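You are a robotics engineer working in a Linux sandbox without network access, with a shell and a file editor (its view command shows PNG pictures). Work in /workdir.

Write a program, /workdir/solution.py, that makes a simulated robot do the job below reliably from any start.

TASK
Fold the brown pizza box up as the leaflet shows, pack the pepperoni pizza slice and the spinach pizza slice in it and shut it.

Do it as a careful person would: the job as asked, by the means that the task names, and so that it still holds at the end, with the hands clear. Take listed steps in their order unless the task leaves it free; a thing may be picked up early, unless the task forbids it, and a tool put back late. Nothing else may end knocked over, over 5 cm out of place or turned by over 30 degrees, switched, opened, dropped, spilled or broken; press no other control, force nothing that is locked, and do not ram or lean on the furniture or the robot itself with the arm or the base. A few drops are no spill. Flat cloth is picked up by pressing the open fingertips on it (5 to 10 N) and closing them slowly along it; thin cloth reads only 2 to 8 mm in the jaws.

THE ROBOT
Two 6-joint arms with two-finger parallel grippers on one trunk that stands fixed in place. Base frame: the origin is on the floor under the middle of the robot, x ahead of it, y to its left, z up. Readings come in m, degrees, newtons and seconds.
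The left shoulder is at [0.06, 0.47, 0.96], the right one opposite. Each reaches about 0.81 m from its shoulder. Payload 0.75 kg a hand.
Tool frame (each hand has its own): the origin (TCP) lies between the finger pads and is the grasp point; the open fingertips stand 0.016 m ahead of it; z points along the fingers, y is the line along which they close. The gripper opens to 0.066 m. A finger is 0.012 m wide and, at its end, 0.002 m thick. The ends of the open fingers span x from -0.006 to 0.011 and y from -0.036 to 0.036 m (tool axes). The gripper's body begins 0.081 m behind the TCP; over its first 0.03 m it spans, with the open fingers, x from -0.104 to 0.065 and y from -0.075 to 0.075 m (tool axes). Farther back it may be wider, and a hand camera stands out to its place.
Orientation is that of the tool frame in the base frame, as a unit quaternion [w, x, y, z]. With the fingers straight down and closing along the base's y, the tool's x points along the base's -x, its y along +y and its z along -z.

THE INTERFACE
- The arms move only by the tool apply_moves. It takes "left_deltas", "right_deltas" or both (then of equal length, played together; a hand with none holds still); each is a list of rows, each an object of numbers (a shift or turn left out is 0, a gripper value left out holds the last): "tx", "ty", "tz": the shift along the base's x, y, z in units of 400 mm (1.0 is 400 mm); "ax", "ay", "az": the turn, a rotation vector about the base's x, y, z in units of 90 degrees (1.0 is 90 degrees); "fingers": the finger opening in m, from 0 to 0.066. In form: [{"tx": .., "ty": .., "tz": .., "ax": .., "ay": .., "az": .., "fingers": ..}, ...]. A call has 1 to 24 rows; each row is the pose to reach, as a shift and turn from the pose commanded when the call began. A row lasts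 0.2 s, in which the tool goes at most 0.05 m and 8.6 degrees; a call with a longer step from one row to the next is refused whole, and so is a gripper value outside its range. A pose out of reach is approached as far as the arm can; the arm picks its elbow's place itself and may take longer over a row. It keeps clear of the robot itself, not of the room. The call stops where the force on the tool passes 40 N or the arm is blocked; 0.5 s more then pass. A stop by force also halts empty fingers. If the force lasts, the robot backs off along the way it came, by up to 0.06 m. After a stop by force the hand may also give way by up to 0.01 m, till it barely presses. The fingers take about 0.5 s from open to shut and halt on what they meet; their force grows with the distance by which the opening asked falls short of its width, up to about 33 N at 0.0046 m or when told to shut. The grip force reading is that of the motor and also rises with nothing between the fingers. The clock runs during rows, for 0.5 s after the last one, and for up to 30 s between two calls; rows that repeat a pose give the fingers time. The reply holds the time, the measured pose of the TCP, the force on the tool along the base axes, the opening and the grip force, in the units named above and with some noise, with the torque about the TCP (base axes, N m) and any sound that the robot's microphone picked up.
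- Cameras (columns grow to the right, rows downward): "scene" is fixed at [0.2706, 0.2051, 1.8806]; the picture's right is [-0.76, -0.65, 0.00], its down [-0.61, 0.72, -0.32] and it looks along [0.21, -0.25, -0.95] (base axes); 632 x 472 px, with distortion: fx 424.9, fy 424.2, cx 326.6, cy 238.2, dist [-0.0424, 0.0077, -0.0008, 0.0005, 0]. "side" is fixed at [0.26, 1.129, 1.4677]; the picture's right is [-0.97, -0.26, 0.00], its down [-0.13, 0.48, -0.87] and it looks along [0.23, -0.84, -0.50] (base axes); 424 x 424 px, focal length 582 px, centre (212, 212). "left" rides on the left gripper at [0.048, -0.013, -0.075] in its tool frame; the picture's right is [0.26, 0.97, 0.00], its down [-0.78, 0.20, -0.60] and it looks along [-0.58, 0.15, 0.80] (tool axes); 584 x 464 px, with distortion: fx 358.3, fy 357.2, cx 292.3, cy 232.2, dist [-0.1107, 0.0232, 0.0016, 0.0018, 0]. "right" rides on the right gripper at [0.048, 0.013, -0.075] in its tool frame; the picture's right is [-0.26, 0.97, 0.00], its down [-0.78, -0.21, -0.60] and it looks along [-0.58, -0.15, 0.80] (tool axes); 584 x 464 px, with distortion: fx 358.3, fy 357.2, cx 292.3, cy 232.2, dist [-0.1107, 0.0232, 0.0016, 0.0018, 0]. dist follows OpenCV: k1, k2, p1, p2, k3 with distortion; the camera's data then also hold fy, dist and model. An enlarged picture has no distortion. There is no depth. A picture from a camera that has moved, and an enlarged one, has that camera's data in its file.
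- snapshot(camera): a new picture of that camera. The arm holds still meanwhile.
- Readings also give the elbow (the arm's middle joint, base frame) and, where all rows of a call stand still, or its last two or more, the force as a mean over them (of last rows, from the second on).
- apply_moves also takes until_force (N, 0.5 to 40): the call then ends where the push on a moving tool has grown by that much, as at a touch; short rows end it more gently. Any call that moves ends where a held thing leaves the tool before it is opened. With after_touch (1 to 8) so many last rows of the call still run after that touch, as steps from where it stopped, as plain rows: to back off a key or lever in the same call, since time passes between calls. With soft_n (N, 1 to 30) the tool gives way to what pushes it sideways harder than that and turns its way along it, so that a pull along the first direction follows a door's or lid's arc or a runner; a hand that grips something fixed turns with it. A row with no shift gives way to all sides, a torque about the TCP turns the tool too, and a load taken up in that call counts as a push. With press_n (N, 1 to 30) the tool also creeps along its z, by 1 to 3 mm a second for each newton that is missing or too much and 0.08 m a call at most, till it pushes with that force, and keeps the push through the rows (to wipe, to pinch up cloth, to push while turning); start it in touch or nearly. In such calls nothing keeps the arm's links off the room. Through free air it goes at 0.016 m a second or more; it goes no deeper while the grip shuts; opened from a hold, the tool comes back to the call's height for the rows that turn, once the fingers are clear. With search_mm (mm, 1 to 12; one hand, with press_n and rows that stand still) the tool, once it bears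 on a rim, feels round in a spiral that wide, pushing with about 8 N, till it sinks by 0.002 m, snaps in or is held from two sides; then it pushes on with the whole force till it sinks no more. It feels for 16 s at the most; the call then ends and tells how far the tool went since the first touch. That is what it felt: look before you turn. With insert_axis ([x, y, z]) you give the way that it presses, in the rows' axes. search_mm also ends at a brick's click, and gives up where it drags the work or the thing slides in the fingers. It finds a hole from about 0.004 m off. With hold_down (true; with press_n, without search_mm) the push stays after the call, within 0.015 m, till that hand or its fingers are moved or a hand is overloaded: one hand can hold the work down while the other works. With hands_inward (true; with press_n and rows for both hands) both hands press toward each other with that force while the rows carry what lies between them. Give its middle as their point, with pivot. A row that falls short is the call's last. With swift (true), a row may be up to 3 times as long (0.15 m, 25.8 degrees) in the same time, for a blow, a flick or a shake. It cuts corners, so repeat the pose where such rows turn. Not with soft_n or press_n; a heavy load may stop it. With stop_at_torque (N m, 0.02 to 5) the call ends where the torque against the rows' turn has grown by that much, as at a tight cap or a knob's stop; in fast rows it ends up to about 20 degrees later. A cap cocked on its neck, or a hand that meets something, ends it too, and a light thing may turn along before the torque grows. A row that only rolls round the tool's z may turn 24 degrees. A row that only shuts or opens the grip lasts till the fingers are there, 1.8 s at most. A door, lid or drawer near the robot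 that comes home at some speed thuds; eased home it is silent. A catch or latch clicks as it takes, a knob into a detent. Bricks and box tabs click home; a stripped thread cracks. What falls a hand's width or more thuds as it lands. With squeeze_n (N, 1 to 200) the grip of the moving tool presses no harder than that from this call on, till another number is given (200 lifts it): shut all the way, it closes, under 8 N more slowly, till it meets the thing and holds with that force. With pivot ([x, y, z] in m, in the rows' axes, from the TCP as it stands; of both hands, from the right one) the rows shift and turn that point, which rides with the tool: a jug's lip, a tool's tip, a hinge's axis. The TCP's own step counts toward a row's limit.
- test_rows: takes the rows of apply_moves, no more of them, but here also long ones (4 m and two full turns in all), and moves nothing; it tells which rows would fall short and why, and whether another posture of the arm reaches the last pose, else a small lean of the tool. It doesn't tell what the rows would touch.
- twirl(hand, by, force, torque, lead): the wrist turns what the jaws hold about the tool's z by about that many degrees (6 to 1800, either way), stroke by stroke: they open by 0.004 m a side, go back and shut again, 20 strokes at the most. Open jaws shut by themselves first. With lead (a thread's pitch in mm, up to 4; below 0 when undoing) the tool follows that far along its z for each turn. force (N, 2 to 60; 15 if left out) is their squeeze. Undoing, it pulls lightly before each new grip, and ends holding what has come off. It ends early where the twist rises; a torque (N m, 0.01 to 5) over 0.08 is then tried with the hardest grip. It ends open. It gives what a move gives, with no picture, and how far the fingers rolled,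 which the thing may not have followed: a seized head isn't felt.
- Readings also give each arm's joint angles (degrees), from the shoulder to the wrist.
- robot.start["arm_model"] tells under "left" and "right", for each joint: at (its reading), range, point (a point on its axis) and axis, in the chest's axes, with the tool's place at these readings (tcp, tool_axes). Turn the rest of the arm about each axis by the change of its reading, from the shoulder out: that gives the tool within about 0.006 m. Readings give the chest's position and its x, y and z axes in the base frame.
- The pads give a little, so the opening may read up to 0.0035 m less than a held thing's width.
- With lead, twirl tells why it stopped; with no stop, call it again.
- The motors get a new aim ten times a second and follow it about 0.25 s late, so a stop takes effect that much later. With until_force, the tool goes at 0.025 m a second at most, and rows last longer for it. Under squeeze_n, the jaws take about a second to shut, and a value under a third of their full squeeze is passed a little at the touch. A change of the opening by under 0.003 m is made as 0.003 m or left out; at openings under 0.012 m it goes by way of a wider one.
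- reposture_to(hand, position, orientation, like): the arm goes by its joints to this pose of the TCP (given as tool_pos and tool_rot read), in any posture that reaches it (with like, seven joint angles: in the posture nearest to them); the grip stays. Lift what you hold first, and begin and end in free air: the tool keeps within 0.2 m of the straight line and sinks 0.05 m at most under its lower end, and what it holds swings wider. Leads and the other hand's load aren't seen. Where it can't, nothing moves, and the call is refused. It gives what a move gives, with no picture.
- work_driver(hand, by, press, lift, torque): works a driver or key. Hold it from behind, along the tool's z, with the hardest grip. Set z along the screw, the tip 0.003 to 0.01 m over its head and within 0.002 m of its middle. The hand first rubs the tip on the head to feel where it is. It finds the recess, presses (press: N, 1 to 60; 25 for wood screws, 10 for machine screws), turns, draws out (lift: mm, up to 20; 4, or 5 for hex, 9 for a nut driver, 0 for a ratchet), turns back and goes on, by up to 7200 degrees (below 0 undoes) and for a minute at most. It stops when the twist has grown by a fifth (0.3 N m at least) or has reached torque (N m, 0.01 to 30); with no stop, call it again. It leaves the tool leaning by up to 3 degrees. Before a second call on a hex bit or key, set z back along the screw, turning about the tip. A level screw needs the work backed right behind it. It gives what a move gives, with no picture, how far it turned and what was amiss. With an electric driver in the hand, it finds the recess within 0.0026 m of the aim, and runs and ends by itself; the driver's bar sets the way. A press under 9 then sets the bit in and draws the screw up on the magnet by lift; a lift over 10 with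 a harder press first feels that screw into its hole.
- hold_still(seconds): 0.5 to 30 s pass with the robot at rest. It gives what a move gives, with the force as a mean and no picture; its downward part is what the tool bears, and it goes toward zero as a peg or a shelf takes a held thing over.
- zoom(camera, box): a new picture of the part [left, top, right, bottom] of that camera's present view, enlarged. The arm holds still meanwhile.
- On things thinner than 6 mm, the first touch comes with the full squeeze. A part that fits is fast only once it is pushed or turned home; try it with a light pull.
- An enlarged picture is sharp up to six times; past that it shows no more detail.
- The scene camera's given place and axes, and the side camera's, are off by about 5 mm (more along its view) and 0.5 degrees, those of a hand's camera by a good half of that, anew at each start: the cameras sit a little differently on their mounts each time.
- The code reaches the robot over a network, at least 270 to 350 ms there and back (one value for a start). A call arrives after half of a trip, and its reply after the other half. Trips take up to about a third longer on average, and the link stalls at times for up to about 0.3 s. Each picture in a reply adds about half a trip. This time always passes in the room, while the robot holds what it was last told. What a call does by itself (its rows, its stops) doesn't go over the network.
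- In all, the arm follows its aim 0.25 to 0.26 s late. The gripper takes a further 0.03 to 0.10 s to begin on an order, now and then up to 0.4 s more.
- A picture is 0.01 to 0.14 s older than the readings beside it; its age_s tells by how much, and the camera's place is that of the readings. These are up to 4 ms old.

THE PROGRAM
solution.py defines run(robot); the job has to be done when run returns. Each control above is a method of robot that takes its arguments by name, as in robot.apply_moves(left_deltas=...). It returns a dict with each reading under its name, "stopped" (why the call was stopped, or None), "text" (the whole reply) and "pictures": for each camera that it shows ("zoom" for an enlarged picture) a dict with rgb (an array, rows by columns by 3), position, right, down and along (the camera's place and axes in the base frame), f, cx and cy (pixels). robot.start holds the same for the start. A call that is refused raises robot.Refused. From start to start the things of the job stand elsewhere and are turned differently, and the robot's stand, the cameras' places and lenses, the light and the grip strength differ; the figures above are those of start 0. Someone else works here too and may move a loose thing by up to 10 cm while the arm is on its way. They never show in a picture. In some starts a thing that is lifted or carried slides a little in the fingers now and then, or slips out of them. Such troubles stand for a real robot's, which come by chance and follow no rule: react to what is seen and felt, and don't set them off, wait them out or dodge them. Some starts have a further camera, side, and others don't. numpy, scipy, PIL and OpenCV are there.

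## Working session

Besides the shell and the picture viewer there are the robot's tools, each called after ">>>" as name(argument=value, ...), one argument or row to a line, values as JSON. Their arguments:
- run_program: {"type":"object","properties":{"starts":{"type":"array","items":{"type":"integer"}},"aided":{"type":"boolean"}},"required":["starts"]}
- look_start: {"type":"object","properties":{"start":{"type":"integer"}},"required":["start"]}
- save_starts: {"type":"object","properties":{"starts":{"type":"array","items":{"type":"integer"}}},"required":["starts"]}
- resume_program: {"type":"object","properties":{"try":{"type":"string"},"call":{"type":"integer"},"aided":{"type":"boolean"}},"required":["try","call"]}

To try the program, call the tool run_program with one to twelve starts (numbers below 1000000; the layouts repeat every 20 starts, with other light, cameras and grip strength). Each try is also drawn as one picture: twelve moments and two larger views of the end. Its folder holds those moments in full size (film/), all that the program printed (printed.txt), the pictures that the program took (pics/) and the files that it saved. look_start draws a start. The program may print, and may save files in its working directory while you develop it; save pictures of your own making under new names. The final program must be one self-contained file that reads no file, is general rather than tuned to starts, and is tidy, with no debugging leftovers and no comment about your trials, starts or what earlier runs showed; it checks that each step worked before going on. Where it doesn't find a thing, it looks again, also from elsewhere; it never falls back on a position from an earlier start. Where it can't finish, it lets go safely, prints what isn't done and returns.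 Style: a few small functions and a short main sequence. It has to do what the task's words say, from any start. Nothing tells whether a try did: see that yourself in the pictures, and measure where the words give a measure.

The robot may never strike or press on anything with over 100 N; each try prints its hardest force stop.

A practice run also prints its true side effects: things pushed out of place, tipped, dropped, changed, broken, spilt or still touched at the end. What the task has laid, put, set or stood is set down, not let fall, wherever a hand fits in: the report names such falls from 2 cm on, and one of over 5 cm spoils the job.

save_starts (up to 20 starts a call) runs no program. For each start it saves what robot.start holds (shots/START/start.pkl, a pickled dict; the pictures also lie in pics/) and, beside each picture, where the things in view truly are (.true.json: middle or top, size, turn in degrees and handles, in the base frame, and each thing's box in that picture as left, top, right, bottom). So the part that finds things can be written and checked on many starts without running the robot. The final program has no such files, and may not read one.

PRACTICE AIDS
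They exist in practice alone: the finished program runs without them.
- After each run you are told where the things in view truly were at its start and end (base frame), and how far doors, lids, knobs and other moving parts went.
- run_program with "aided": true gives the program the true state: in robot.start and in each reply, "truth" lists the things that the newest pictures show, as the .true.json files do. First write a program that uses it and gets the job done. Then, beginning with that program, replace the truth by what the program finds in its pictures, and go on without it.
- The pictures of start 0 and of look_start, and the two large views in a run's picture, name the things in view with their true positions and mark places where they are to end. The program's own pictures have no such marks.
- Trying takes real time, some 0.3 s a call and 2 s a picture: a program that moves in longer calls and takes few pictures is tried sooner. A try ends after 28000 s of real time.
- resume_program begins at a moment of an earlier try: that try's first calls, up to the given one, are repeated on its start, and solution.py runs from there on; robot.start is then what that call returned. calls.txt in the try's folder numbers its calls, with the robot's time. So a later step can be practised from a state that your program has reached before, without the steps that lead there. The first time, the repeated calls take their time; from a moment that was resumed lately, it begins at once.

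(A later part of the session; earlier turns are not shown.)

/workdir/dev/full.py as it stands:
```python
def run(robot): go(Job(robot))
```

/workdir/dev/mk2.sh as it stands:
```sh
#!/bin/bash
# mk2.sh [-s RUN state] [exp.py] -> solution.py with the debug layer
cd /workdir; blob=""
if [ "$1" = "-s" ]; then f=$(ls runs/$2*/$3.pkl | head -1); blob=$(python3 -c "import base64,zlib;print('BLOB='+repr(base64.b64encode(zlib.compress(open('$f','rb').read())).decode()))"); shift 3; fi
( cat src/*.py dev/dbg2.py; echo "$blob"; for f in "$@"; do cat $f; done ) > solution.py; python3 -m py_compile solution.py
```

```bash
cd /workdir && cat src/c_sight.py src/d_job.py
```

```text
# ---------------------------------------------------------------- seeing

class View:
    """A picture without distortion, with the place of its camera."""

    def __init__(self, picture):
        self.R = Rotation.from_matrix(np.c_[picture['right'], picture['down'], picture['along']]).as_matrix()
        self.p, self.size = vec(*picture['position']), vec(*picture['rgb'].shape[1::-1])
        self.K = vec([picture['f'], 0, picture['cx'] - .5], [0, picture.get('fy', picture['f']), picture['cy'] - .5], [0, 0, 1])
        rgb = np.ascontiguousarray(picture['rgb'])
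        if picture.get('dist') is not None:
            rgb = cv2.undistort(rgb, self.K, vec(*picture['dist']))
        self.rgb = np.moveaxis(gaussian_filter(rgb + 8., (.7, .7, 0)), 2, 0)
        r, g, b = self.rgb
        self.green = np.log(g * g / (r * b))
        black = (self.rgb.max(0) < .4 * np.percentile(r, 90)) & (self.green < .17) & (r < 1.25 * b)
        self.robot = cv2.morphologyEx(black.astype('u1'), cv2.MORPH_OPEN, np.ones((5, 5)))

    def project(self, points):
        ahead = (points - self.p) @ self.R
        return ahead[..., :2] / np.maximum(ahead[..., 2:], .001) * np.diag(self.K)[:2] + self.K[:2, 2]

    def scale(self, points):
        """Pixels to a millimetre."""
        return self.K[0, 0] / 1000 / np.linalg.norm(points - self.p, axis=-1)

    def ground(self, pixel, height):
        ray = self.R @ np.linalg.solve(self.K, np.r_[pixel, 1])
        return self.p + ray * (height - self.p[2]) / ray[2]


def sample(image, pixels, outside=0.):
    return map_coordinates(image, [pixels[..., 1], pixels[..., 0]], output=float, order=1, cval=outside)


def outline(view, thing, gap=.004):
    """Points on a thing's silhouette, as weights on its corners, and the way out of it in the picture."""
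    solids = thing.solids()
    corners, ends = np.vstack(solids), np.cumsum([len(solid) for solid in solids])
    pixels, mask, weights, normals = view.project(corners), np.zeros_like(view.robot), [], []
    for own in np.split(np.arange(len(corners)), ends[:-1]):
        hull = own[cv2.convexHull(pixels[own].astype('f4'), returnPoints=False)[:, 0]]
        cv2.fillConvexPoly(mask, np.round(pixels[hull] * 16).astype('i4'), 1, shift=4)
        for a, b in zip(hull, np.roll(hull, -1)):
            n = int(np.linalg.norm(corners[b] - corners[a]) / gap)
            share, along = (np.arange(n) + .5) / max(n, 1), pixels[b] - pixels[a]
            weights.append(np.zeros((n, len(corners))))
            weights[-1][:, a], weights[-1][:, b] = 1 - share, share
            normals += [vec(along[1], -along[0]) / np.linalg.norm(along)] * n
    weights, normals = np.vstack(weights), vec(*normals)
    points = weights @ corners
    beyond = view.project(points) + normals * (1.5 + vec([0], [2], [4]) * view.scale(points))[..., None]
    free = (sample(mask, beyond, 1).max(0) < .5) & ((points - view.p) @ view.R[:, 2] > .05)
    return weights[free], normals[free]


def edges(view, thing, reach):
    """Seeks the thing's edges within some mm of its outline: weights, normals, pixels and the share that was found."""
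    weights, normals = outline(view, thing)
    points = weights @ np.vstack(thing.solids())
    offsets = np.linspace(-1, 1, 41)
    ways = normals * (reach * view.scale(points) + 1)[:, None]
    lines = view.project(points)[:, None] + offsets[:, None] * ways[:, None]
    tint, half = thing.tint(*view.rgb), 1.5 * normals[:, None]
    fall = sample(tint, lines - half) - sample(tint, lines + half)
    hidden = np.maximum(sample(view.robot, lines - 2 * half, 1), sample(view.robot, lines + 2 * half, 1)) > 0
    peak = (fall >= np.roll(fall, 1, 1)) & (fall >= np.roll(fall, -1, 1)) & (abs(offsets) < 1) & ~hidden
    score = np.minimum(fall, .4 + fall / 4) * peak * (1 - offsets ** 2 / 2)
    found, seen = score.max(1) > .07, ~hidden[:, 20]
    pixels = lines[np.arange(len(lines)), score.argmax(1)]
    return weights[found], normals[found], pixels[found], (found & seen).sum() / (seen.sum() + 5)


def misses(view, solids, found):
    """By how many mm the edges that were found lie off those of the solids."""
    weights, normals, pixels, _ = found
    points = weights @ np.vstack(solids)
    return ((view.project(points) - pixels) * normals).sum(1) / view.scale(points)


def middle_of(thing):
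    corners = np.vstack(thing.solids())
    return (corners.min(0) + corners.max(0)) / 2


def search(view, thing, reach, turns):
    """Shifts the thing by up to reach, and turns it, to where its outline fits the picture best."""
    middle = middle_of(thing)
    cell = max(1., (3 if isinstance(thing, Box) else 1) * view.scale(middle))
    n = int(reach * 1000 * view.scale(middle) / cell)
    shrink = lambda image: cv2.resize(image, None, fx=1 / cell, fy=1 / cell, interpolation=cv2.INTER_AREA)
    slope = np.dstack(np.gradient(gaussian_filter(shrink(thing.tint(*view.rgb)), 1))[::-1])
    slope *= (cv2.dilate(shrink(view.robot), np.ones((3, 3))) == 0)[..., None] / (.05 + np.linalg.norm(slope, axis=2, keepdims=True))
    slope, best = np.pad(slope, ((n + 2, n + 2), (n + 2, n + 2), (0, 0))), (-np.inf, thing)
    for angle in turns:
        x, y, _ = middle + turn_z(angle) @ (thing.point() - middle)
        turned = thing.at(x, y, thing.yaw + angle)
        weights, normals = outline(view, turned, .008)
        cells = (view.project(weights @ np.vstack(turned.solids())) / cell).astype(int) + 1
        fit = np.zeros((2 * n + 1, 2 * n + 1))
        for (u, v), normal in zip(cells + 1, normals):
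            fit -= slope[v:v + 2 * n + 1, u:u + 2 * n + 1] @ normal
        if fit.max() > best[0]:
            shift = (vec(*np.unravel_index(fit.argmax(), fit.shape))[::-1] - n) * cell
            dx, dy, _ = view.ground(view.project(middle) + shift, middle[2]) - middle
            best = fit.max(), turned.at(x + dx, y + dy, turned.yaw)
    return best[1]


def refine(view, thing, reaches=(8, 5, 3, 2)):
    """Fits the thing's place, a raised lid's swing and, from close by, its height; also gives the share of its outline that fits."""
    def varied(v):
        return replace(thing, x=thing.x + v[0] / 1000, y=thing.y + v[1] / 1000, z=thing.z + close * v[2] / 1000,
                       yaw=thing.yaw + v[3], swing=thing.swing and thing.swing + v[4])

    v, close = np.zeros(5), np.linalg.norm(view.p - thing.point()) < .4
    for reach in reaches:
        found = edges(view, varied(v), reach)
        v = least_squares(lambda v: np.r_[misses(view, varied(v).solids(), found), v / 20], v, loss='cauchy', f_scale=reach / 4).x
    return varied(v), found[3]


def locate(view, thing, reach, turns):
    """The best of the fits from where the thing should be and from where a search puts it, with the lid swung any way."""
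    starts = [thing, search(view, thing, reach, turns)]
    if thing.swing:
        starts += [max((replace(start, swing=swing) for swing in range(3, 183, 3)), key=lambda box: edges(view, box, 4)[3])
                   for start in starts]
    return max((refine(view, start) for start in starts), key=lambda fit: fit[1] - abs(fit[0].swing - thing.swing) / 2000)


def mounted(arm, view):
    """Ties a hand's picture to the arm's joint angles."""
    p, R, _ = arm.chain(arm.joints)
    view.mount = arm.joints, R.T @ (view.p - p), R.T @ view.R
    place_camera(arm, view)
    return view


def place_camera(arm, view):
    """Puts a hand's picture where the arm's flaws, as far as they are known, say that it was taken."""
    joints, offset, axes = view.mount
    p, R, _ = arm.true(joints)
    view.p, view.R = p + R @ (offset + arm.flaws[11:14] / 1000), R @ turn(arm.flaws[14:]) @ axes


def fit_flaws(arm, sights, reach):
    """Fits the arm's flaws to its pictures of the box; each sight is a picture, the box, and the box as it shows."""
    matches = [(view, box.solids(), edges(view, shown, reach)) for view, box, shown in sights]

    def errors(flaws):
        arm.flaws = flaws
        for view, _, _ in matches:
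            place_camera(arm, view)
        miss = np.concatenate([misses(*match) for match in matches]) / (reach / 4)
        return np.r_[np.arcsinh(miss) / 3, flaws / FLAWS]

    errors(least_squares(errors, arm.flaws, x_scale=FLAWS).x)
    return [found[3] for _, _, found in matches]


def fit_scene_camera(view, box):
    """The shift and the turn about the box that bring the scene camera to the right height and slant."""
    p, R, pivot, v = view.p, view.R, box.point(), np.zeros(6)

    def errors(v):
        Q = turn(v[3:])
        view.p, view.R = pivot + Q @ (p - pivot) + v[:3] / 1000, Q @ R
        return np.r_[np.arcsinh(misses(view, box.solids(), found) / (reach / 4)) / 3, v / [5, 5, 10, .5, .5, .5]]

    for reach in (6, 3, 2):
        found = edges(view, box, reach)
        v = least_squares(errors, v).x
        errors(v)
    return view.p, view.R @ R.T


class Job:
    """What the robot knows of the work, and how it looks at it."""

    def __init__(self, robot):
        self.body = Body(robot)
        self.left, self.right = self.body.hands
        self.scene = self.scene_turn = self.view = self.box = self.edge = None

    def overhead(self, point, size):
        """An enlarged picture of the scene camera, which shows this many metres round a point."""
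        whole = self.scene.size
        half = whole * min(500 * size * self.scene.scale(point) / whole[1], .5)
        middle = np.clip(self.scene.project(point), half, whole - half)
        reply = self.body.ask('zoom', camera='scene', box=np.r_[middle - half, middle + half].astype(int).tolist())
        view = View(reply['pictures']['zoom'])
        view.p, view.R = self.scene.p, self.scene_turn @ view.R
        return view

    def look(self):
        """Finds where the box is now; if need be, from afar and turned any way."""
        self.park()
        for size, reach, turns, enough in ((.66, .04, range(-8, 9, 4), .65), (.9, .15, range(-36, 37, 4), .6),
                                           (1.2, .3, np.arange(-270, 90, 4) - self.box.yaw, .45)):
            self.view = self.overhead(middle_of(self.box), size)
            box, share = locate(self.view, self.box, reach, turns); seen(self, 'look', box, share, ['swing'] if box.swing else [])
            if share > enough:
                self.box = box
                return box
        raise Failed('the box is not to be seen')

    def check(self, folds):
        """Makes sure that new folds have stayed: the box as it was must not fit the picture better."""
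        before, self.box = self.box.folds, self.box.bent(folds)
        was = replace(self.look(), folds=before); print('      check', round(refine(self.view, was)[1] - refine(self.view, self.box)[1], 3))
        if refine(self.view, was)[1] > refine(self.view, self.box)[1] + .02:
            self.box = was
            raise Failed(f'the {next(iter(folds))} has not stayed folded')

    def check_lid(self, swing):
        self.box = self.box.swung(swing)
        if self.look().swing < swing - 15:
            raise Failed('the lid has sprung back')

    def confirm(self):
        """Makes sure, with a hand close by, that the box still lies where it was seen."""
        box, share = refine(self.overhead(middle_of(self.box), .66), self.box); seen(self, 'confirm', box, share, ())
        if share < .4 or box.off(self.box) > .007:
            raise Failed('the box has been moved')

    def park(self):
        """Takes the hands out of the view, but for one that holds the box down."""
        for hand in self.body.hands:
            if not hand.aim.push.any():
                hand.park()

    def through(self, hand):
        """A picture of a hand's camera."""
        return mounted(hand, View(self.body.ask('snapshot', camera=hand.name)['pictures'][hand.name]))


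def vantages(job, hand, count):
    """Poses of many kinds from which the hand's camera sees a good part of the blank's outline."""
    random, view, corners = np.random.default_rng(0), job.through(hand), np.vstack(job.box.solids())
    _, offset, axes = view.mount
    for _ in range(20000):
        place, attitude = np.split(random.uniform((.25, -.25, TABLE + .1, 0, 35, 0), (.6, .5, TABLE + .22, 360, 90, 360)), 2)
        pose = Pose(place, slanted(*attitude), OPEN)
        view.p, view.R, body = pose.p + pose.R @ offset, pose.R @ axes, pose.p + HULL @ pose.R.T
        u, v = view.project(corners).T / view.size[:, None]
        seen = (abs(u - .5) < .43) & (abs(v - .4) < .33) & (view.scale(corners) > .85)
        if count and seen.mean() > .35 and body[:, 2].min() > TABLE + .09 and body[:, 0].max() < .66 and \
                hand.posture([pose], job.body.obstacles)[0] > .9:
            count -= 1
            yield pose


def calibrate(job, hand):
    """Learns how far the arm's readings are off, from its camera's pictures of the flat blank."""
    box, views, hand.flaws = job.look(), [], 0 * FLAWS
    hand.restart(hand.aim.fingers)
    for pose in vantages(job, hand, 10):
        hand.begin([[[pose]]])
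        hand.move(pose, wait=.4)
        views.append(job.through(hand))
    hand.park()
    job.confirm()
    sights = []
    for view in sorted(views, key=lambda view: view.R[2, 2]):
        place_camera(hand, view)
        shown = refine(view, search(view, box, .06, range(-9, 10, 3)), reaches=(16, 12))[0] if len(sights) < 2 else box
        fit_flaws(hand, sights + [(view, box, shown)], 12)
        sights.append((view, box, box))
        for reach in (8, 4):
            fit_flaws(hand, sights, reach)
    shares = fit_flaws(hand, sights, 2)
    hand.restart(hand.aim.fingers); mark(job, f'{hand.name} {hand.flaws.round(1)} {vec(*shares).round(2)}')
    if np.median(shares) < .5:
        raise Failed(f'the pictures of the {hand.name} hand do not agree')


def survey(job):
    """Finds the blank, brings the scene camera and both arms to agree on it, and finds the table's near edge."""
    job.park()
    job.scene, job.scene_turn = View(job.body.robot.start['pictures']['scene']), np.eye(3)
    whole = job.overhead(vec(.5, 0, TABLE), 2)
    box = search(whole, Box(.5, .1, 0), .35, range(-60, 61, 4))
    view = job.overhead(middle_of(box), .66)
    job.box = locate(view, box, .04, range(-8, 9, 4))[0]
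    job.scene.p, job.scene_turn = fit_scene_camera(view, job.box)
    for hand in job.body.hands:
        attempt(job, calibrate, hand)
    shift = np.r_[(job.left.flaws + job.right.flaws)[6:8] / 2, 0]
    job.scene.p, job.box = job.scene.p - shift / 1000, job.box.at(*(job.box.point() - shift / 1000)[:2], job.box.yaw)
    for hand in job.body.hands:
        hand.flaws[6:9] -= shift
        hand.restart(hand.aim.fingers)
    whole.p, whole.R = job.scene.p, job.scene_turn @ whole.R
    xs = np.arange(.2, .6, .001)
    top = sample(whole.green, whole.project(vec(*[[(x, y, TABLE) for y in np.arange(-.4, .55, .01)] for x in xs]))) > .25
    starts = cv2.erode(top.astype('u1'), np.ones((18, 1)), anchor=(0, 0))
    job.edge = np.percentile(xs[starts.argmax(0)][starts.any(0)], 25)
```

```bash
cd /workdir && cat src/e_fold.py
```

```text
# ---------------------------------------------------------------- holding and moving the card

def press(job, hand, point, bearing, steep, rolls, opening, force):
    """Holds the card down with the fingertips."""
    downs = [tips_at(job.box.point(*point), job.box.facing(bearing, steep, roll), opening) for roll in rolls]
    above, [down] = hand.begin([[[down.away(.07), down.away(.015)], [down]] for down in downs])
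    hand.move(above)
    job.confirm()
    hand.move([down, down.but(push=-force * UP)], step=.008)


def hold_base(job):
    press(job, job.left, (0, -55, CARD), 90, 72, [180], .045, 9)


def hold_ridge(job):
    press(job, job.right, (-15, 93, 51), -90, 60, [180], .06, 12)


def take(job, hand, ways, squeeze, aside=0):
    """Takes card between the fingers at the start of one of the ways, and gives that way."""
    def reach(grip):
        down = Pose(grip.p + aside, grip.R, .056)
        return [down.away(back=.06), down, grip]

    (near, *down), *way = hand.begin([[reach(way[0][0]), *way] for way in ways])
    hand.move(near)
    job.confirm()
    hand.move(down, step=.02)
    hand.pinch(squeeze)
    return way


def drag(job, to):
    """Slides the flat blank by its base and its lid with the shut fingers, which slip by a quarter of their way."""
    def way(Y, R):
        X = np.clip(1000 * (job.edge + .12 - job.box.point(0, Y)[0]), -10, 40)
        start, end = job.box.point(X, Y, CARD), to.point(X, Y, CARD)
        down, on = (tips_at(start + share * (end - start), R, 0.) for share in (-1 / 6, 7 / 6))
        return [down.away(.07), down.away(.015)], [down, down.but(push=-8 * UP)], [on.but(push=-8 * UP)]

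    slants = (90, 0), (75, 0), (60, 0), (50, 0), (90, 180), (75, 180)
    ways = {hand: hand.begin([way(Y, slanted(bearing, *slant)) for slant in slants])
            for hand, Y, bearing in ((job.left, 60, 0), (job.right, -260, 65))}
    above, down, along = ({hand: way[stage] for hand, way in ways.items()} for stage in range(3))
    job.body.move(above)
    job.confirm()
    job.body.move(down, step=.008)
    job.body.move(along, step=.01, wait=.4)
    job.body.move({hand: [hand.aim.away(), hand.aim.away(.08)] for hand in ways})
    job.box = to


def slide(job, hand, wall, xy, along, places):
    """Slides the box through some places by a wall that stands up."""
    stops = [(job.box, job.box.angle(wall))] + [(place, 92) for place in places]
    [path] = take(job, hand, [[[place.hold(wall, angle, xy, along, flip) for place, angle in stops]] for flip in FLIPS], 24)
    hand.move(path, step=.02, degrees=5, wait=.2)
    hand.release(.04)
    job.box = places[-1]


def turning(job, to):
    """The blank's places on its way round; its middle keeps near the table's edge, and so off the other things."""
    start, end = job.box.point(0, -85), to.point(0, -85)
    for share in np.linspace(0, 1, 15):
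        yaw, middle = job.box.yaw + share * (to.yaw - job.box.yaw), start + share * (end - start)
        middle[0] += (job.edge + .03 - middle[0]) * min(1, 4 * share, 4 - 4 * share)
        yield job.box.at(*(middle + turn_z(yaw) @ vec(0, .085, 0))[:2], yaw)


def bring(job, x, y, yaw, slack=.012):
    """Slides the box to a place, x from the table's edge, by a wall if one is up yet."""
    for _ in range(6):
        box = job.look()
        to = box.at(job.edge + x, y, yaw)
        if abs(box.x - to.x) < slack and abs(box.y - y) < .015 and abs(box.yaw - yaw) < 4:
            return
        if box.angle('front wall') > 80:
            slide(job, job.right, 'front wall', (0, 126), (0, -1), [to])
        elif box.angle('left side') > 60:
            slide(job, job.left, 'left side', (108, -20), (-1, 0), [to])
        elif box.angle('right side') > 60:
            slide(job, job.left, 'right side', (-108, -50), (1, 0), list(turning(job, to)) if abs(box.yaw - yaw) > 45 else [to])
        else:
            drag(job, to)
    raise Failed('the box does not slide to its place')


# ---------------------------------------------------------------- folding

SCOOP = [(0, 75, -70, 9, 66), (0, 75, -20, 9, 66), (0, 72, 4, 9, 66), (0, 65, 15, 9, 66), (0, 57, 24, 9, 66)]


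def scoop(box, panel, edge, along, flip, stages):
    """The lower finger past a panel's edge; a stage is the fold, the fingers' slant, and their depth, gap and opening in mm."""
    return [tips_at(box.bent({panel: angle}).on(panel, *edge) + R @ vec(0, -flip * gap, depth) / 1000, R, opening / 1000, -flip)
            for angle, steep, depth, gap, opening in stages for R in [box.hold(panel, steep, edge, along, flip).R]]


def fold_side(job, side):
    """Scoops up a side that overhangs the table, then takes it higher up and bends it well over, so that it stays up."""
    place, Y = ((.088, .236, 0), -25) if side == 'right' else ((.088, .19, -182), -25)
    bring(job, *place, slack=.006)
    box, hand, k, panel = job.box, job.left, SIDES[side], f'{side} side'

    def way(flip, slant):
        under = scoop(box, panel, (k * 139.6, Y), (-k, 0), flip, SCOOP + [(0, 45, 42, 8, 66)] + [
            (angle, 45, 42, 2, opening) for angle, opening in ((0, 46), (8, 36), (16, 26), (26, 15))])
        deep = [box.hold(panel, angle, (k * 97.5, Y), (-k, 0), flip).but(fingers=0) for angle in (*range(45, 116, 10), 90, 65)]
        high = [box.hold(panel, angle, (k * 116, Y), (-k, k * slant), flip) for angle in (65, 80, 95, 115, 135, 148)]
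        return under[:2], under[2:6], under[6:] + deep[:1], deep, high, high[:0:-1]

    above, under, closing, deep, over, back = hand.begin([way(flip, slant) for flip in FLIPS for slant in (0, .12)])
    hand.move(above)
    job.confirm()
    hand.move(under, step=.012)
    hand.move(closing, step=.004, squeeze=24)
    hand.pinch(24); mark(job, 'scooped')
    hand.move(deep, degrees=5)
    hand.grip(.016, wait=.4)
    hand.move(over[0], step=.01, wait=.2)
    hand.pinch(200)
    hand.bend(over, degrees=5); mark(job, 'bent')
    hand.move(back, degrees=5)
    hand.release(.04)
    job.check({panel: 82})


def fold_ear(job, side, end):
    """Twists an ear well in, so that it springs back to square."""
    k, j, panel = SIDES[side], 1 if end == 'front' else -1, f'{side} {end} ear'
    bring(job, .04, .226, -180)
    press(job, job.right, (-70 if side == 'left' else 15, 185, CARD), -90, 50, (90, -90), 0., 5)
    box = job.box.bent({f'{side} side': 88})

    def way(flip):
        over = [box.hold(panel, angle, (k * 118, j * 130), (-k, 0), flip) for angle in np.linspace(box.angle(panel), 168, 16)]
        return over, over[:7:-1]

    over, back = take(job, job.left, [way(flip) for flip in FLIPS], 24, aside=turn_z(box.yaw) @ vec(k * .011, 0, 0))
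    job.left.bend(over, degrees=7.5); mark(job, 'bent')
    job.left.move(back)
    job.left.release(.02)
    job.right.lift()
    job.check({panel: 92})


def crease_front(job):
    """Scoops up the front wall by the overhanging corner, and creases the wall top over its edge."""
    bring(job, .05, .077, -188)
    hold_base(job)
    box, hand = job.box, job.right

    def way(flip):
        def under(X, *stages):
            return scoop(box, 'front wall', (X, 197), (0, -1), flip, stages)

        def corner(wall, top, opening=.013):
            R = box.hold('front wall', wall + 10 + .95 * top, (0, 0), (-top / 650, -1), flip).R
            return tips_at(box.bent({'front wall': wall}).on('front wall', 10, 139, CARD / 2), R, opening, flip)

        rising = under(55, *[(angle, 55, depth, 2, 66) for angle, depth in ((0, 30), (10, 34), (20, 40), (32, 44))]) + \
            under(30, (45, 60, 46, 2, 66)) + under(10, (60, 72, 50, 2, 66)) + [corner(78, 0, .02), corner(89, 0)]
        return (under(55, *SCOOP[:2]), under(55, *SCOOP[2:], (0, 55, 30, 8, 66)), rising, [corner(55, 0), corner(28, 10)],
                [corner(*stage) for stage in ((22, 30), (20, 50), (18, 72), (16, 92))], [corner(30, 70), corner(46, 48)])

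    above, under, rising, lowering, creasing, back = hand.begin([way(flip) for flip in FLIPS])
    hand.move(above)
    hand.move(under, step=.012)
    hand.move(rising, step=.008, degrees=5, wait=SET); mark(job, 'risen')
    hand.move(lowering, step=.01, degrees=5)
    job.body.follow({hand: creasing}, 10)
    hand.move(hand.aim, wait=SET); mark(job, 'creased')
    hand.move(back, degrees=5)
    hand.release(.02)
    job.left.lift()
    job.check({'front wall': 33, 'wall top': 44})


def roll_front(job):
    """Rolls the inner wall over the ears and down into the box with one finger, while the other backs the front wall."""
    bring(job, .05, .077, -188, slack=.02)
    hold_base(job)
    box, hand = job.box, job.right

    def way(flip):
        def on_inner(wall, top, inner, steep, clear, Y=186):
            now, R = box.bent({'front wall': wall, 'wall top': top, 'inner wall': inner}), box.facing(-90, steep, -90 * flip)
            tip = now.on('inner wall', -5, Y, -CARD / 2)
            opening = (now.on('wall top', -5, 144.6) - tip) @ R[:, 1] * flip + (CARD / 2 + clear) / 1000
            return tips_at(tip, R, np.clip(opening, 0, OPEN), -flip)

        first = tips_at(box.point(-5, 182, 42), box.facing(-90, 65, -90 * flip), OPEN, -flip)
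        return ([first.away(.08), first],
                [on_inner(*stage, 65, 70, Y) for *stage, Y in ((40, 42, 2, 165), (55, 44, 2, 165), (72, 48, 3, 170), (86, 54, 4, 178))],
                [on_inner(*stage) for stage in ((89, 62, 8, 68, 40), (89, 70, 14, 70, 30), (89, 80, 15, 72, 25), (89, 85, 20, 75, 20),
                                                (89, 87, 30, 78, 15), (89, 89, 38, 80, 10), (89, 91, 48, 83, 6), (89, 93, 57, 87, 2))],
                [tips_at(box.point(-5, 93, z), box.facing(-90, steep, -90 * flip), 0.) for z, steep in ((17, 93), (24, 73), (20, 90))])

    behind, rising, rolling, (straddling, rocked, astride) = hand.begin([way(flip) for flip in FLIPS])
    hand.move(behind)
    hand.move(rising, step=.005); mark(job, 'risen')
    job.body.follow({hand: rolling}, 14); mark(job, f'rolled {hand.aim.push.round(1)}')
    for _ in range(6):
        hand.move(straddling.but(fingers=.026), step=.003)
        hand.grip(0, squeeze=200); mark(job, 'pinched')
        hand.move(rocked, degrees=2, wait=.8); mark(job, 'rocked')
        if hand.width < .016:
            hand.move(astride, degrees=3, wait=.4); mark(job, 'astride')
        if hand.width < .011:
            break
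    else:
        raise Failed('the inner wall does not go down')
    hand.move(astride.but(push=-17 * UP), squeeze=12, wait=1.2); mark(job, 'down')
    hand.move(hand.pose, wait=.4); mark(job, 'open')
    hand.release(.04)
    job.left.lift()
    job.check({'front wall': 90, 'wall top': 90, 'inner wall': 90, 'left side': 89, 'right side': 89})


def lock_front(job):
    """Presses the ridge of the front wall down, by its middle and by its inner edge, till the tabs are home in their slots."""
    for Y in (90, 85):
        job.look()
        press(job, job.right, (-10, Y, 53), -90, 90, (0, 180), .05, 17)
        job.right.move(job.right.aim, wait=1.2); mark(job, 'pressed')
        job.right.lift()
    if job.body.heard.count('click') < 2:
        raise Failed('the tabs have not clicked home')


def raise_back(job):
    """Swings the back wall up, and the lid a little over, with a finger under the wing that overhangs the table."""
    bring(job, .05, .09, -180)
    hold_ridge(job)
    box, hand = job.box, job.left

    def way(flip):
        def under(total):
            steep = np.clip(total + 8, 55, 78)
            R, depth = box.facing(90, steep, -90 * flip), .03 * (total < steep)
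            now = box.bent({'back wall': min(total, 89), 'lid': max(total - 89, 0)})
            return tips_at(now.on('lid', 109, -312 if depth else -283, -CARD / 2) + depth * R[:, 2], R, OPEN, flip)

        beside = under(0).but(p=under(0).p + turn_z(box.yaw) @ vec(0, -.015, -.003))
        return ([beside.away(back=.09), beside], [under(total) for total in range(0, 136, 15)],
                [under(total) for total in (115, 95, 75, 60)] + [under(60).away(back=.09)])

    beside, rising, back = hand.begin([way(flip) for flip in FLIPS])
    hand.move(beside, step=.02)
    hand.move(rising, step=.018, wait=SET); mark(job, 'up')
    hand.move(back, step=.025)
    job.left.free_air, job.right.free_air = TABLE + .26, TABLE + .19
    job.check_lid(59)


def crease(job, panel, xy, directions, over):
    """Takes a wing or the flap of the raised lid by its faces and bends it in."""
    if not job.right.aim.push.any():
        bring(job, .05, .09, -180)
        hold_ridge(job)
    box = job.look()

    def way(along, flip):
        bending = [box.hold(panel, angle, xy, along, flip) for angle in np.linspace(box.angle(panel), over, 11)]
        return bending, bending[:5:-1]

    bending, back = take(job, job.left, [way(along, flip) for along in directions for flip in FLIPS], 200)
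    job.left.bend(bending, step=.02); mark(job, 'bent')
    job.left.move(back, step=.02)
    job.left.release(.02)
    job.check({panel: .56 * over})


def crease_wing(job, side):
    k = SIDES[side]
    crease(job, f'{side} wing', (k * 107, -286), [(-k * .25, 1), (-k * .45, 1)], 115)


def crease_flap(job):
    crease(job, 'flap', (10, -339), [(-.3, 1), (-.5, 1), (-.7, 1)], 120)
    job.right.lift()
```

```bash
cd /workdir && cat src/f_shut.py src/g_main.py dev/dbg2.py
```

```text
# ---------------------------------------------------------------- packing and shutting

# Where the middle of a slice goes and how far it may reach, in mm from the middle of the base toward the front wall.
BERTHS = {'pepperoni': (-43, -10), 'spinach': (27, 92)}
LOWERING = 120, 128, 136, 143, 149             # the swings at which the wings are led into the box


def topping(view, piece):
    """What lies on a slice, by its colours beside that of the cheese."""
    spots = vec(*[piece.point(x, y, SLICE[2] * 1000) for x in range(-38, 39, 2) for y in range(-16, 17, 2)])
    r, g, _ = (sample(channel, view.project(spots), 1) for channel in view.rgb)
    hue = np.log(g / r) - np.median(np.log(g / r)[r + g >= np.percentile(r + g, 75)])
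    return 'spinach' if (hue > .12).mean() > .1 else 'pepperoni' if (hue < -.35).mean() > .15 else None


def find_slice(job, kind):
    """Seeks a slice, first to the right of the box and then all over the table."""
    for y, reach in ((-.15, .3), (-.15, .3), (0, .55)):
        view = job.overhead(vec(job.edge + .2, y, TABLE), 2 * reach)
        for _ in range(4):
            piece = search(view, Slice(job.edge + .2, y, 0, BOARD), reach, range(-90, 90, 5))
            piece, share = refine(view, piece, reaches=(4, 3, 2)); seen(job, topping(view, piece), piece, share, ())
            if share > .5 and topping(view, piece) == kind:
                round_it = vec(*[piece.point(x, y) for x in range(-50, 51, 10) for y in (-34, 34)])
                on_table = np.median(sample(view.green, view.project(round_it))) > .25
                return refine(view, replace(piece, z=TABLE))[0] if on_table else piece
            cv2.fillConvexPoly(view.robot, view.project(piece.solids()[0]).astype('i4'), 1)
        job.park()
    raise Failed(f'the {kind} slice is not to be seen')


def packed(box, piece, kind):
    """Whether all of a slice lies within the walls, and leaves room for the next."""
    X, Y, _ = 1000 * ((piece.solids()[0] - box.point()) @ turn_z(box.yaw)).T
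    return abs(X).max() < 92 and Y.min() > -92 and Y.max() < BERTHS[kind][1]


def carry(hand, take, put):
    """Grips a slice lightly and takes it over the wall to its place; if it is held up on the way, it goes back."""
    def raised(pose):
        return pose.away(put.p[2] + .062 - pose.p[2])

    hand.move([take.away(.03), take], step=.015)
    if not .036 < hand.grip(0, squeeze=4, wait=1.6) < .058:
        raise Failed('the fingers missed the slice')
    try:
        hand.move([raised(take), raised(put), put], step=.015, slides=0)
    except Failed:
        hand.restart(0)
        if hand.grip(0, wait=1.6) > .036:
            hand.move([raised(hand.aim), raised(take), take], step=.015)
        raise


def pack(job, kind):
    """Lays a slice across the box."""
    def astride(point, bearing, steep, roll):
        R = slanted(bearing, steep, roll)
        return tips_at(point - R[:, 2] * .005 / R[2, 2], R)

    def way(steep, roll):
        take = astride(piece.point(z=10), piece.yaw, steep, roll)
        put = astride(job.box.point(steep - 80, BERTHS[kind][0], 14), job.box.yaw + 180, steep, roll)
        return [Pose(take.p + take.R @ vec(.025, 0, -.085), take.R, OPEN)], [take, take.away(.06), put.away(.07), put]

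    bring(job, .068, .005, -160)
    hand, piece = job.right, find_slice(job, kind)
    if packed(job.box, piece, kind):
        return
    above, (take, *_, put) = hand.begin([way(80, 180)] + [way(steep, 0) for steep in (80, 70, 62, 55, 48)])
    hand.move(above, wait=.2)
    near, share = locate(job.through(hand), piece, .03, range(-8, 9, 4)); seen(job, 'hand', near, share, ()); print('      z', round(near.z - piece.z, 4))
    if share < .4 or near.off(piece) > .025:
        raise Failed(f'the {kind} slice has been moved')
    Q = turn_z(near.yaw - piece.yaw)
    carry(hand, Pose(near.point() + Q @ (take.p - piece.point()), Q @ take.R), put); mark(job, 'put')
    hand.grip(.062)
    hand.lift()
    if not packed(job.look(), find_slice(job, kind), kind):
        raise Failed(f'the {kind} slice is not in its place in the box')


def at_lid(box, total, point, pitch, lean, roll):
    """A point of the swung lid (mm: across, from its hinge, inward), and tool axes that are turned from its normal."""
    box, (X, along, depth) = box.swung(total), point
    return box.on('lid', X, -144.8 - along, depth), box.place('lid')[0] @ turn([-pitch, 0, 0]) @ turn([0, lean, 0]) @ turn_z(roll)


def far_way(box, flip):
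    """Shut fingers swing the lid over, go round its far wing and press that in by its free edge."""
    def pose(total, X, depth):
        pitch, lean = np.clip(total - 40, 15, np.interp(total, (120, 157), (30, 45))) + 90 - total, np.interp(total, (60, 120), (0, 22))
        return tips_at(*at_lid(box, total, (X, 138, depth), pitch, lean, 90 - 90 * flip), 0.)

    under = pose(box.swing, -60, -25)
    return ([under.away(back=.06), under] + [pose(total, -60, -4) for total in np.linspace(box.swing, 120, 7)],
            [pose(120, X, depth) for X, depth in ((-60, -15), (-118, -5), (-116, 25), (-112, 49))],
            [pose(total, -89, 49) for total in LOWERING], [pose(LOWERING[-1], -104, 45)])


def near_way(box, flip):
    """One finger holds the lid down all along, while the other presses in the near wing and then the flap."""
    def pose(total, X, along, depth=-4, pitch=52, roll=30, opening=OPEN):
        lean = -min(15, (90 - roll) / 2)
        return tips_at(*at_lid(box, total, (X, along, depth), pitch, lean, -roll - 90 * flip), opening, -flip)

    low, beside = LOWERING[-1], pose(120, 124, 105, -16)
    return ([beside.but(p=beside.p + turn_z(box.yaw) @ vec(0, .08, 0)), beside, pose(120, 60, 105, -16), pose(120, 60, 105)],
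            [pose(total, 35, 105) for total in LOWERING], [pose(low, 56, 105)],
            [pose(low, 62, 168, -6), pose(157, 62, 168, -6), pose(157, 62, 168, -6, 37, 90), pose(157, 15, 168, -6, 37, 90)],
            [pose(total, 15, along, -4, 37, 90, .042) for total, along in ((157, 168), (157, 154), (157, 141), (163, 141), (169, 141), (173, 141))] +
            [pose(174, 15, 143, -3, 20, 90, .045), pose(177, 15, 150, -2, 5, 90, .055), pose(180, 15, 150, 0, 0, 90, .055)])


def tuck_wings(job, far, near):
    """Clasps the lid by its wings, as hard as it takes to fold them in, and lowers it so that they go inside the side walls."""
    left, right, across = job.left, job.right, turn_z(job.box.yaw)[:, 0]

    def clasp(stages, force):
        downs = [2 * job.box.swung(total).place('lid')[0][:, 2] for total in LOWERING]
        job.body.move({left: [far[i].but(push=force * across) for i in stages],
                       right: [near[i].but(push=downs[i] - force * across) for i in stages]}, step=.005, wait=.4)
        return (right.pose.p - right.aim.p - left.pose.p + left.aim.p) @ across

    for force in (4, 5.5, 7, 8.5):
        if clasp([0], force) < .004:
            break
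    for i in range(1, len(LOWERING)):
        clasp([i], force)


def shut(job):
    """Swings the lid over, tucks the wings and the flap in, and presses it home."""
    bring(job, .068, .037, -160, slack=.008)
    box, left, right = job.box, job.left, job.right
    hold_ridge(job)
    swing, round_wing, far, off_far = left.begin([far_way(box, flip) for flip in FLIPS])
    left.move(swing, step=.02, wait=.4); mark(job, 'swung')
    right.move([right.aim.away(), right.aim.away(.02, .06).but(fingers=0), right.aim.away(.02, .12).but(fingers=0)])
    astride, near, off_near, round_flap, home = right.begin([near_way(box, flip) for flip in FLIPS])
    right.move(astride, step=.015)
    left.move(round_wing, step=.015); mark(job, 'beside')
    tuck_wings(job, far, near); mark(job, f'clasped {left.aim.push.round(1)}')
    job.body.move({left: off_far, right: off_near}, step=.004, degrees=3); mark(job, 'unclasped')
    left.release(0)
    [brace] = left.begin([[[tips_at(box.point(15, Y, z), box.facing(90, 50, roll), .06) for Y, z in ((-135, 90), (-125, 41), (-98, 41))]]
                          for roll in (0, 180)])
    left.move(brace, step=.015)
    right.move(round_flap, step=.01, degrees=4); mark(job, 'round')
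    job.body.follow({left: brace[-1:] * len(home), right: home}, 10); mark(job, 'home')
    right.lift()
    left.release(.06)
    job.box = box.swung(180)
    job.check({'flap': 90, 'left wing': 90, 'right wing': 90})
    job.check_lid(180)


# ---------------------------------------------------------------- the job

def let_go(job):
    """Opens the hands and takes them out of the way; one that holds the box down goes last."""
    for hand in sorted(job.body.hands, key=lambda hand: -hand.aim.push[2]):
        hand.restart(OPEN)
        with suppress(Failed):
            if hand.aim.p[2] < TABLE + .25:
                hand.release(OPEN)
                hand.move(hand.aloft(hand.aim))
    with suppress(Failed):
        job.park()


def attempt(job, step, *details):
    """Tries a step up to four times; after a miss the hands let go, and the step looks anew."""
    for tries_left in (3, 2, 1, 0):
        try:
            return step(job, *details)
        except Failed as failure:
            print(f'{step.__name__}: {failure}'); mark(job, 'MISS', 'scene')
            let_go(job)
            if not tries_left:
                raise


STEPS = [(survey,), (fold_side, 'right'), (fold_side, 'left'),
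         *[(fold_ear, side, end) for side in SIDES for end in ('front', 'back')],
         (crease_front,), (roll_front,), (lock_front,), (raise_back,), (crease_wing, 'left'), (crease_wing, 'right'), (crease_flap,),
         (pack, 'pepperoni'), (pack, 'spinach'), (shut,)]


def run(robot):
    job = Job(robot)
    for done, step in enumerate(STEPS):
        try:
            attempt(job, *step)
        except Failed:
            print('Not done:', ', '.join(' '.join([step.__name__, *details]) for step, *details in STEPS[done:]))
            return
    print('The box is folded, packed and shut.')

# ================= debug layer
import json, pickle, builtins, base64, zlib, time
np.set_printoptions(precision=3, suppress=True, linewidth=200)
_plain = set(); _log = open('log.txt', 'w'); _n = [0]; _last = {}
def print(*a): builtins.print(*a, file=_log, flush=True)
def _key(n): return {'lid flap': 'flap'}.get(n, n).replace('lid wing', 'wing')
def truth(r): return {_key(t['name'].replace('brown pizza box ', '')): t for t in r.get('truth', [])}
def angles(r): return {n: t['now'] for n, t in truth(r).items() if 'now' in t}
def short(f): return ' '.join(f"{''.join(w[0] for w in n.split())}={v:.0f}" for n, v in sorted(f.items()) if abs(v) > 2)
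_ask = Body.ask
def ask(self, control, **k):
    _n[0] += 1; r = _ask(self, control, **k)
    if 'left_tool_pos' in r: _last.update(r)
    _last['reply'] = r
    if r.get('stopped'): print('STOP', _n[0], r['stopped'])
    if 'heard' in r['text']: print('HEARD', _n[0], re.findall('heard:.*', r['text']))
    if control in ('apply_moves', 'reposture_to'):
        odd = [l for l in r['text'].splitlines() if l.strip() and not re.match(r'(t:|left_|right_|chest|truth|heard|stopped)', l)]
        odd = [l[:260] for l in odd if re.sub(r'[-0-9.]+', '', l)[:60] not in _plain]
        if odd: print('TEXT', _n[0], odd); _plain.update(re.sub(r'[-0-9.]+', '', l)[:60] for l in odd if not re.search('short|meet|reach|limit', l))
    return r
Body.ask = ask
def dzoom(job, cam, p, size):
    pics = job.body.robot.start['pictures'] | _cams; cam = cam if cam in pics else 'scene'; pic = pics[cam]
    d = vec(*p) - pic['position']; z = d @ pic['along']
    u = pic['cx'] + pic['f'] * (d @ pic['right']) / z; v = pic['cy'] + pic['f'] * (d @ pic['down']) / z
    H, W = (424, 424) if cam == 'side' else (472, 632); w = min(pic['f'] * size / z / 2, W / 2); h = w * H / W
    u = np.clip(u, w, W - w); v = np.clip(v, h, H - h)
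    return job.body.ask('zoom', camera=cam, box=[int(u - w), int(v - h), int(u + w), int(v + h)])
_cams = {}; _shown = {}
def mark(job, tag, *cams, at=(0, 0, 70), size=.4):
    r = dzoom(job, 'side', job.box.point(*at), size); t = truth(r); b = t.get('brown pizza box'); f = angles(r)
    new = {n: v for n, v in f.items() if abs(v - _shown.get(n, 0)) > 1.5}; _shown.update(new)
    hs = ' '.join(f"{h.name[0]}{((h.pose.p - h.aim.p) * 1000).round().astype(int)}F{vec(*_last.get(h.name + '_wrist_force', [0])).round().astype(int)}w{h.width * 1000:.0f}" for h in job.body.hands if abs(h.aim.p[1]) < .55)
    print(f'[{_n[0]}] {tag}:', short({n: v + 1e-9 for n, v in new.items()}), b and (b['centre'][:2], round(b['yaw'] % 360 - 360 * (b['yaw'] % 360 > 200) - 180), b['tilt']), hs)
    if globals().get('JOINTLOG'): h = job.left; print('   q', h.q.round(1), 'sent-q', (h.solve(Pose(*h.true(h.q)[:2]), h.q) * 0 + (_ik(h, h.sent) - h.q)).round(2), 'meas-q', (h.joints - h.q).round(2), h.drift.round(1))
    for c in cams: job.body.ask('snapshot', camera=c) if c != 'scene' else dzoom(job, 'scene', job.box.point(*at), size)
    return t
def true_look(job):
    r = dzoom(job, 'scene', job.box.point(0, -60, 20), .8); t = truth(r); b = t.get('brown pizza box')
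    if b: job.box = job.box.at(*b['centre'][:2], job.box.yaw + (b['yaw'] - job.box.yaw) % 360 - 180)
    return t
def save(job, name):
    robot, job.body.robot = job.body.robot, None
    def plain(o):
        if isinstance(o, (Job, Body, Hand, Pose, Thing, View)) or type(o).__name__ == 'Eyes':
            if id(o) not in seen: seen[id(o)] = None; seen[id(o)] = type(o).__name__, {k: plain(v) for k, v in o.__dict__.items() if not (isinstance(o, View) and k in ('rgb', 'green', 'robot'))}
            return {'ref': id(o)}
        if isinstance(o, (list, tuple)): return type(o)(plain(v) for v in o)
        if isinstance(o, dict): return {k: plain(v) for k, v in o.items()}
        return o
    seen = {}; root = plain(job); job.body.robot = robot
    cams = {n: {k: v for k, v in p.items() if k != 'rgb'} for n, p in (robot.start['pictures'] | _cams).items()}
    pickle.dump((root, seen, cams), open(f'{name}.pkl', 'wb')); print('SAVED', name, 'at call', _n[0])
def restore(robot, blob):
    root, seen, cams = pickle.loads(zlib.decompress(base64.b64decode(blob))); _cams.update(cams)
    objs = {i: object.__new__(globals()[c]) for i, (c, _) in seen.items()}
    def real(o):
        if isinstance(o, dict): return objs[o['ref']] if list(o) == ['ref'] else {k: real(v) for k, v in o.items()}
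        return type(o)(real(v) for v in o) if isinstance(o, (list, tuple)) else o
    for i, (_, d) in seen.items(): objs[i].__dict__.update(real(d))
    job = real(root); job.body.robot = robot; job.scene.size = vec(632, 472)
    return job
def _ik(h, pose):
    f, h.flaws = h.flaws, np.zeros(17); q = h.solve(pose, h.q); h.flaws = f; return h.q * np.nan if q is None else q
_looks = []
def seen(job, tag, thing, share, folds):
    r = _last['reply']; t = truth(r); s = ''
    if isinstance(thing, Box): b = t.get('brown pizza box'); s = b and f"d={(vec(thing.x, thing.y) - b['centre'][:2]).round(4) * 1000} {(thing.yaw - b['yaw']) % 360 - 180:.1f}"
    else:
        c = [v for n, v in t.items() if 'slice' in n]
        if c: b = min(c, key=lambda v: np.hypot(v['centre'][0] - thing.x, v['centre'][1] - thing.y)); s = f"d={(vec(thing.x, thing.y) - b['centre'][:2]).round(4) * 1000} {(thing.yaw - b['yaw']) % 180 - 90:.1f}"
    f = angles(r); f['swing'] = f.get('lid', np.nan) + f.get('back wall', 39); fs = ' '.join(f"{p}={thing.swing:.0f}/{f.get(p, np.nan):.0f}" for p in folds)
    print(f'[{_n[0]}]   {tag} ({thing.x:.3f},{thing.y:.3f},{thing.yaw:.0f}) {share:.2f} {s} {fs}')
    pic = dict(list(r['pictures'].values())[0]); pic['rgb'] = cv2.imencode('.png', np.ascontiguousarray(pic['rgb']))[1]
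    _looks.append(dict(n=_n[0], tag=tag, pic=pic, p=job.scene.p, Q=job.scene_turn, before=job.box.__dict__, after=thing.__dict__, share=share, folds=folds, truth=t))
def go(job, first=0, last=99, stop=False, restored=False):
    try:
        if not restored: attempt(job, survey); print('edge', job.edge)
        for i, (step, *details) in enumerate(STEPS[1:]):
            if first <= i <= last:
                save(job, f's{i}'); print('==', i, step.__name__, *details)
                step(job, *details) if stop else attempt(job, step, *details)
        job.park(); mark(job, 'end', 'scene')
    except Failed as e:
        print('FAILED', e); mark(job, 'failed', 'scene')
    finally:
        pickle.dump(_looks, open('looks.pkl', 'wb'))
```

```bash
cd /workdir && dev/mk2.sh dev/full.py && python3 -m pyflakes solution.py 2>/dev/null | head; nproc
```

```text
2
```

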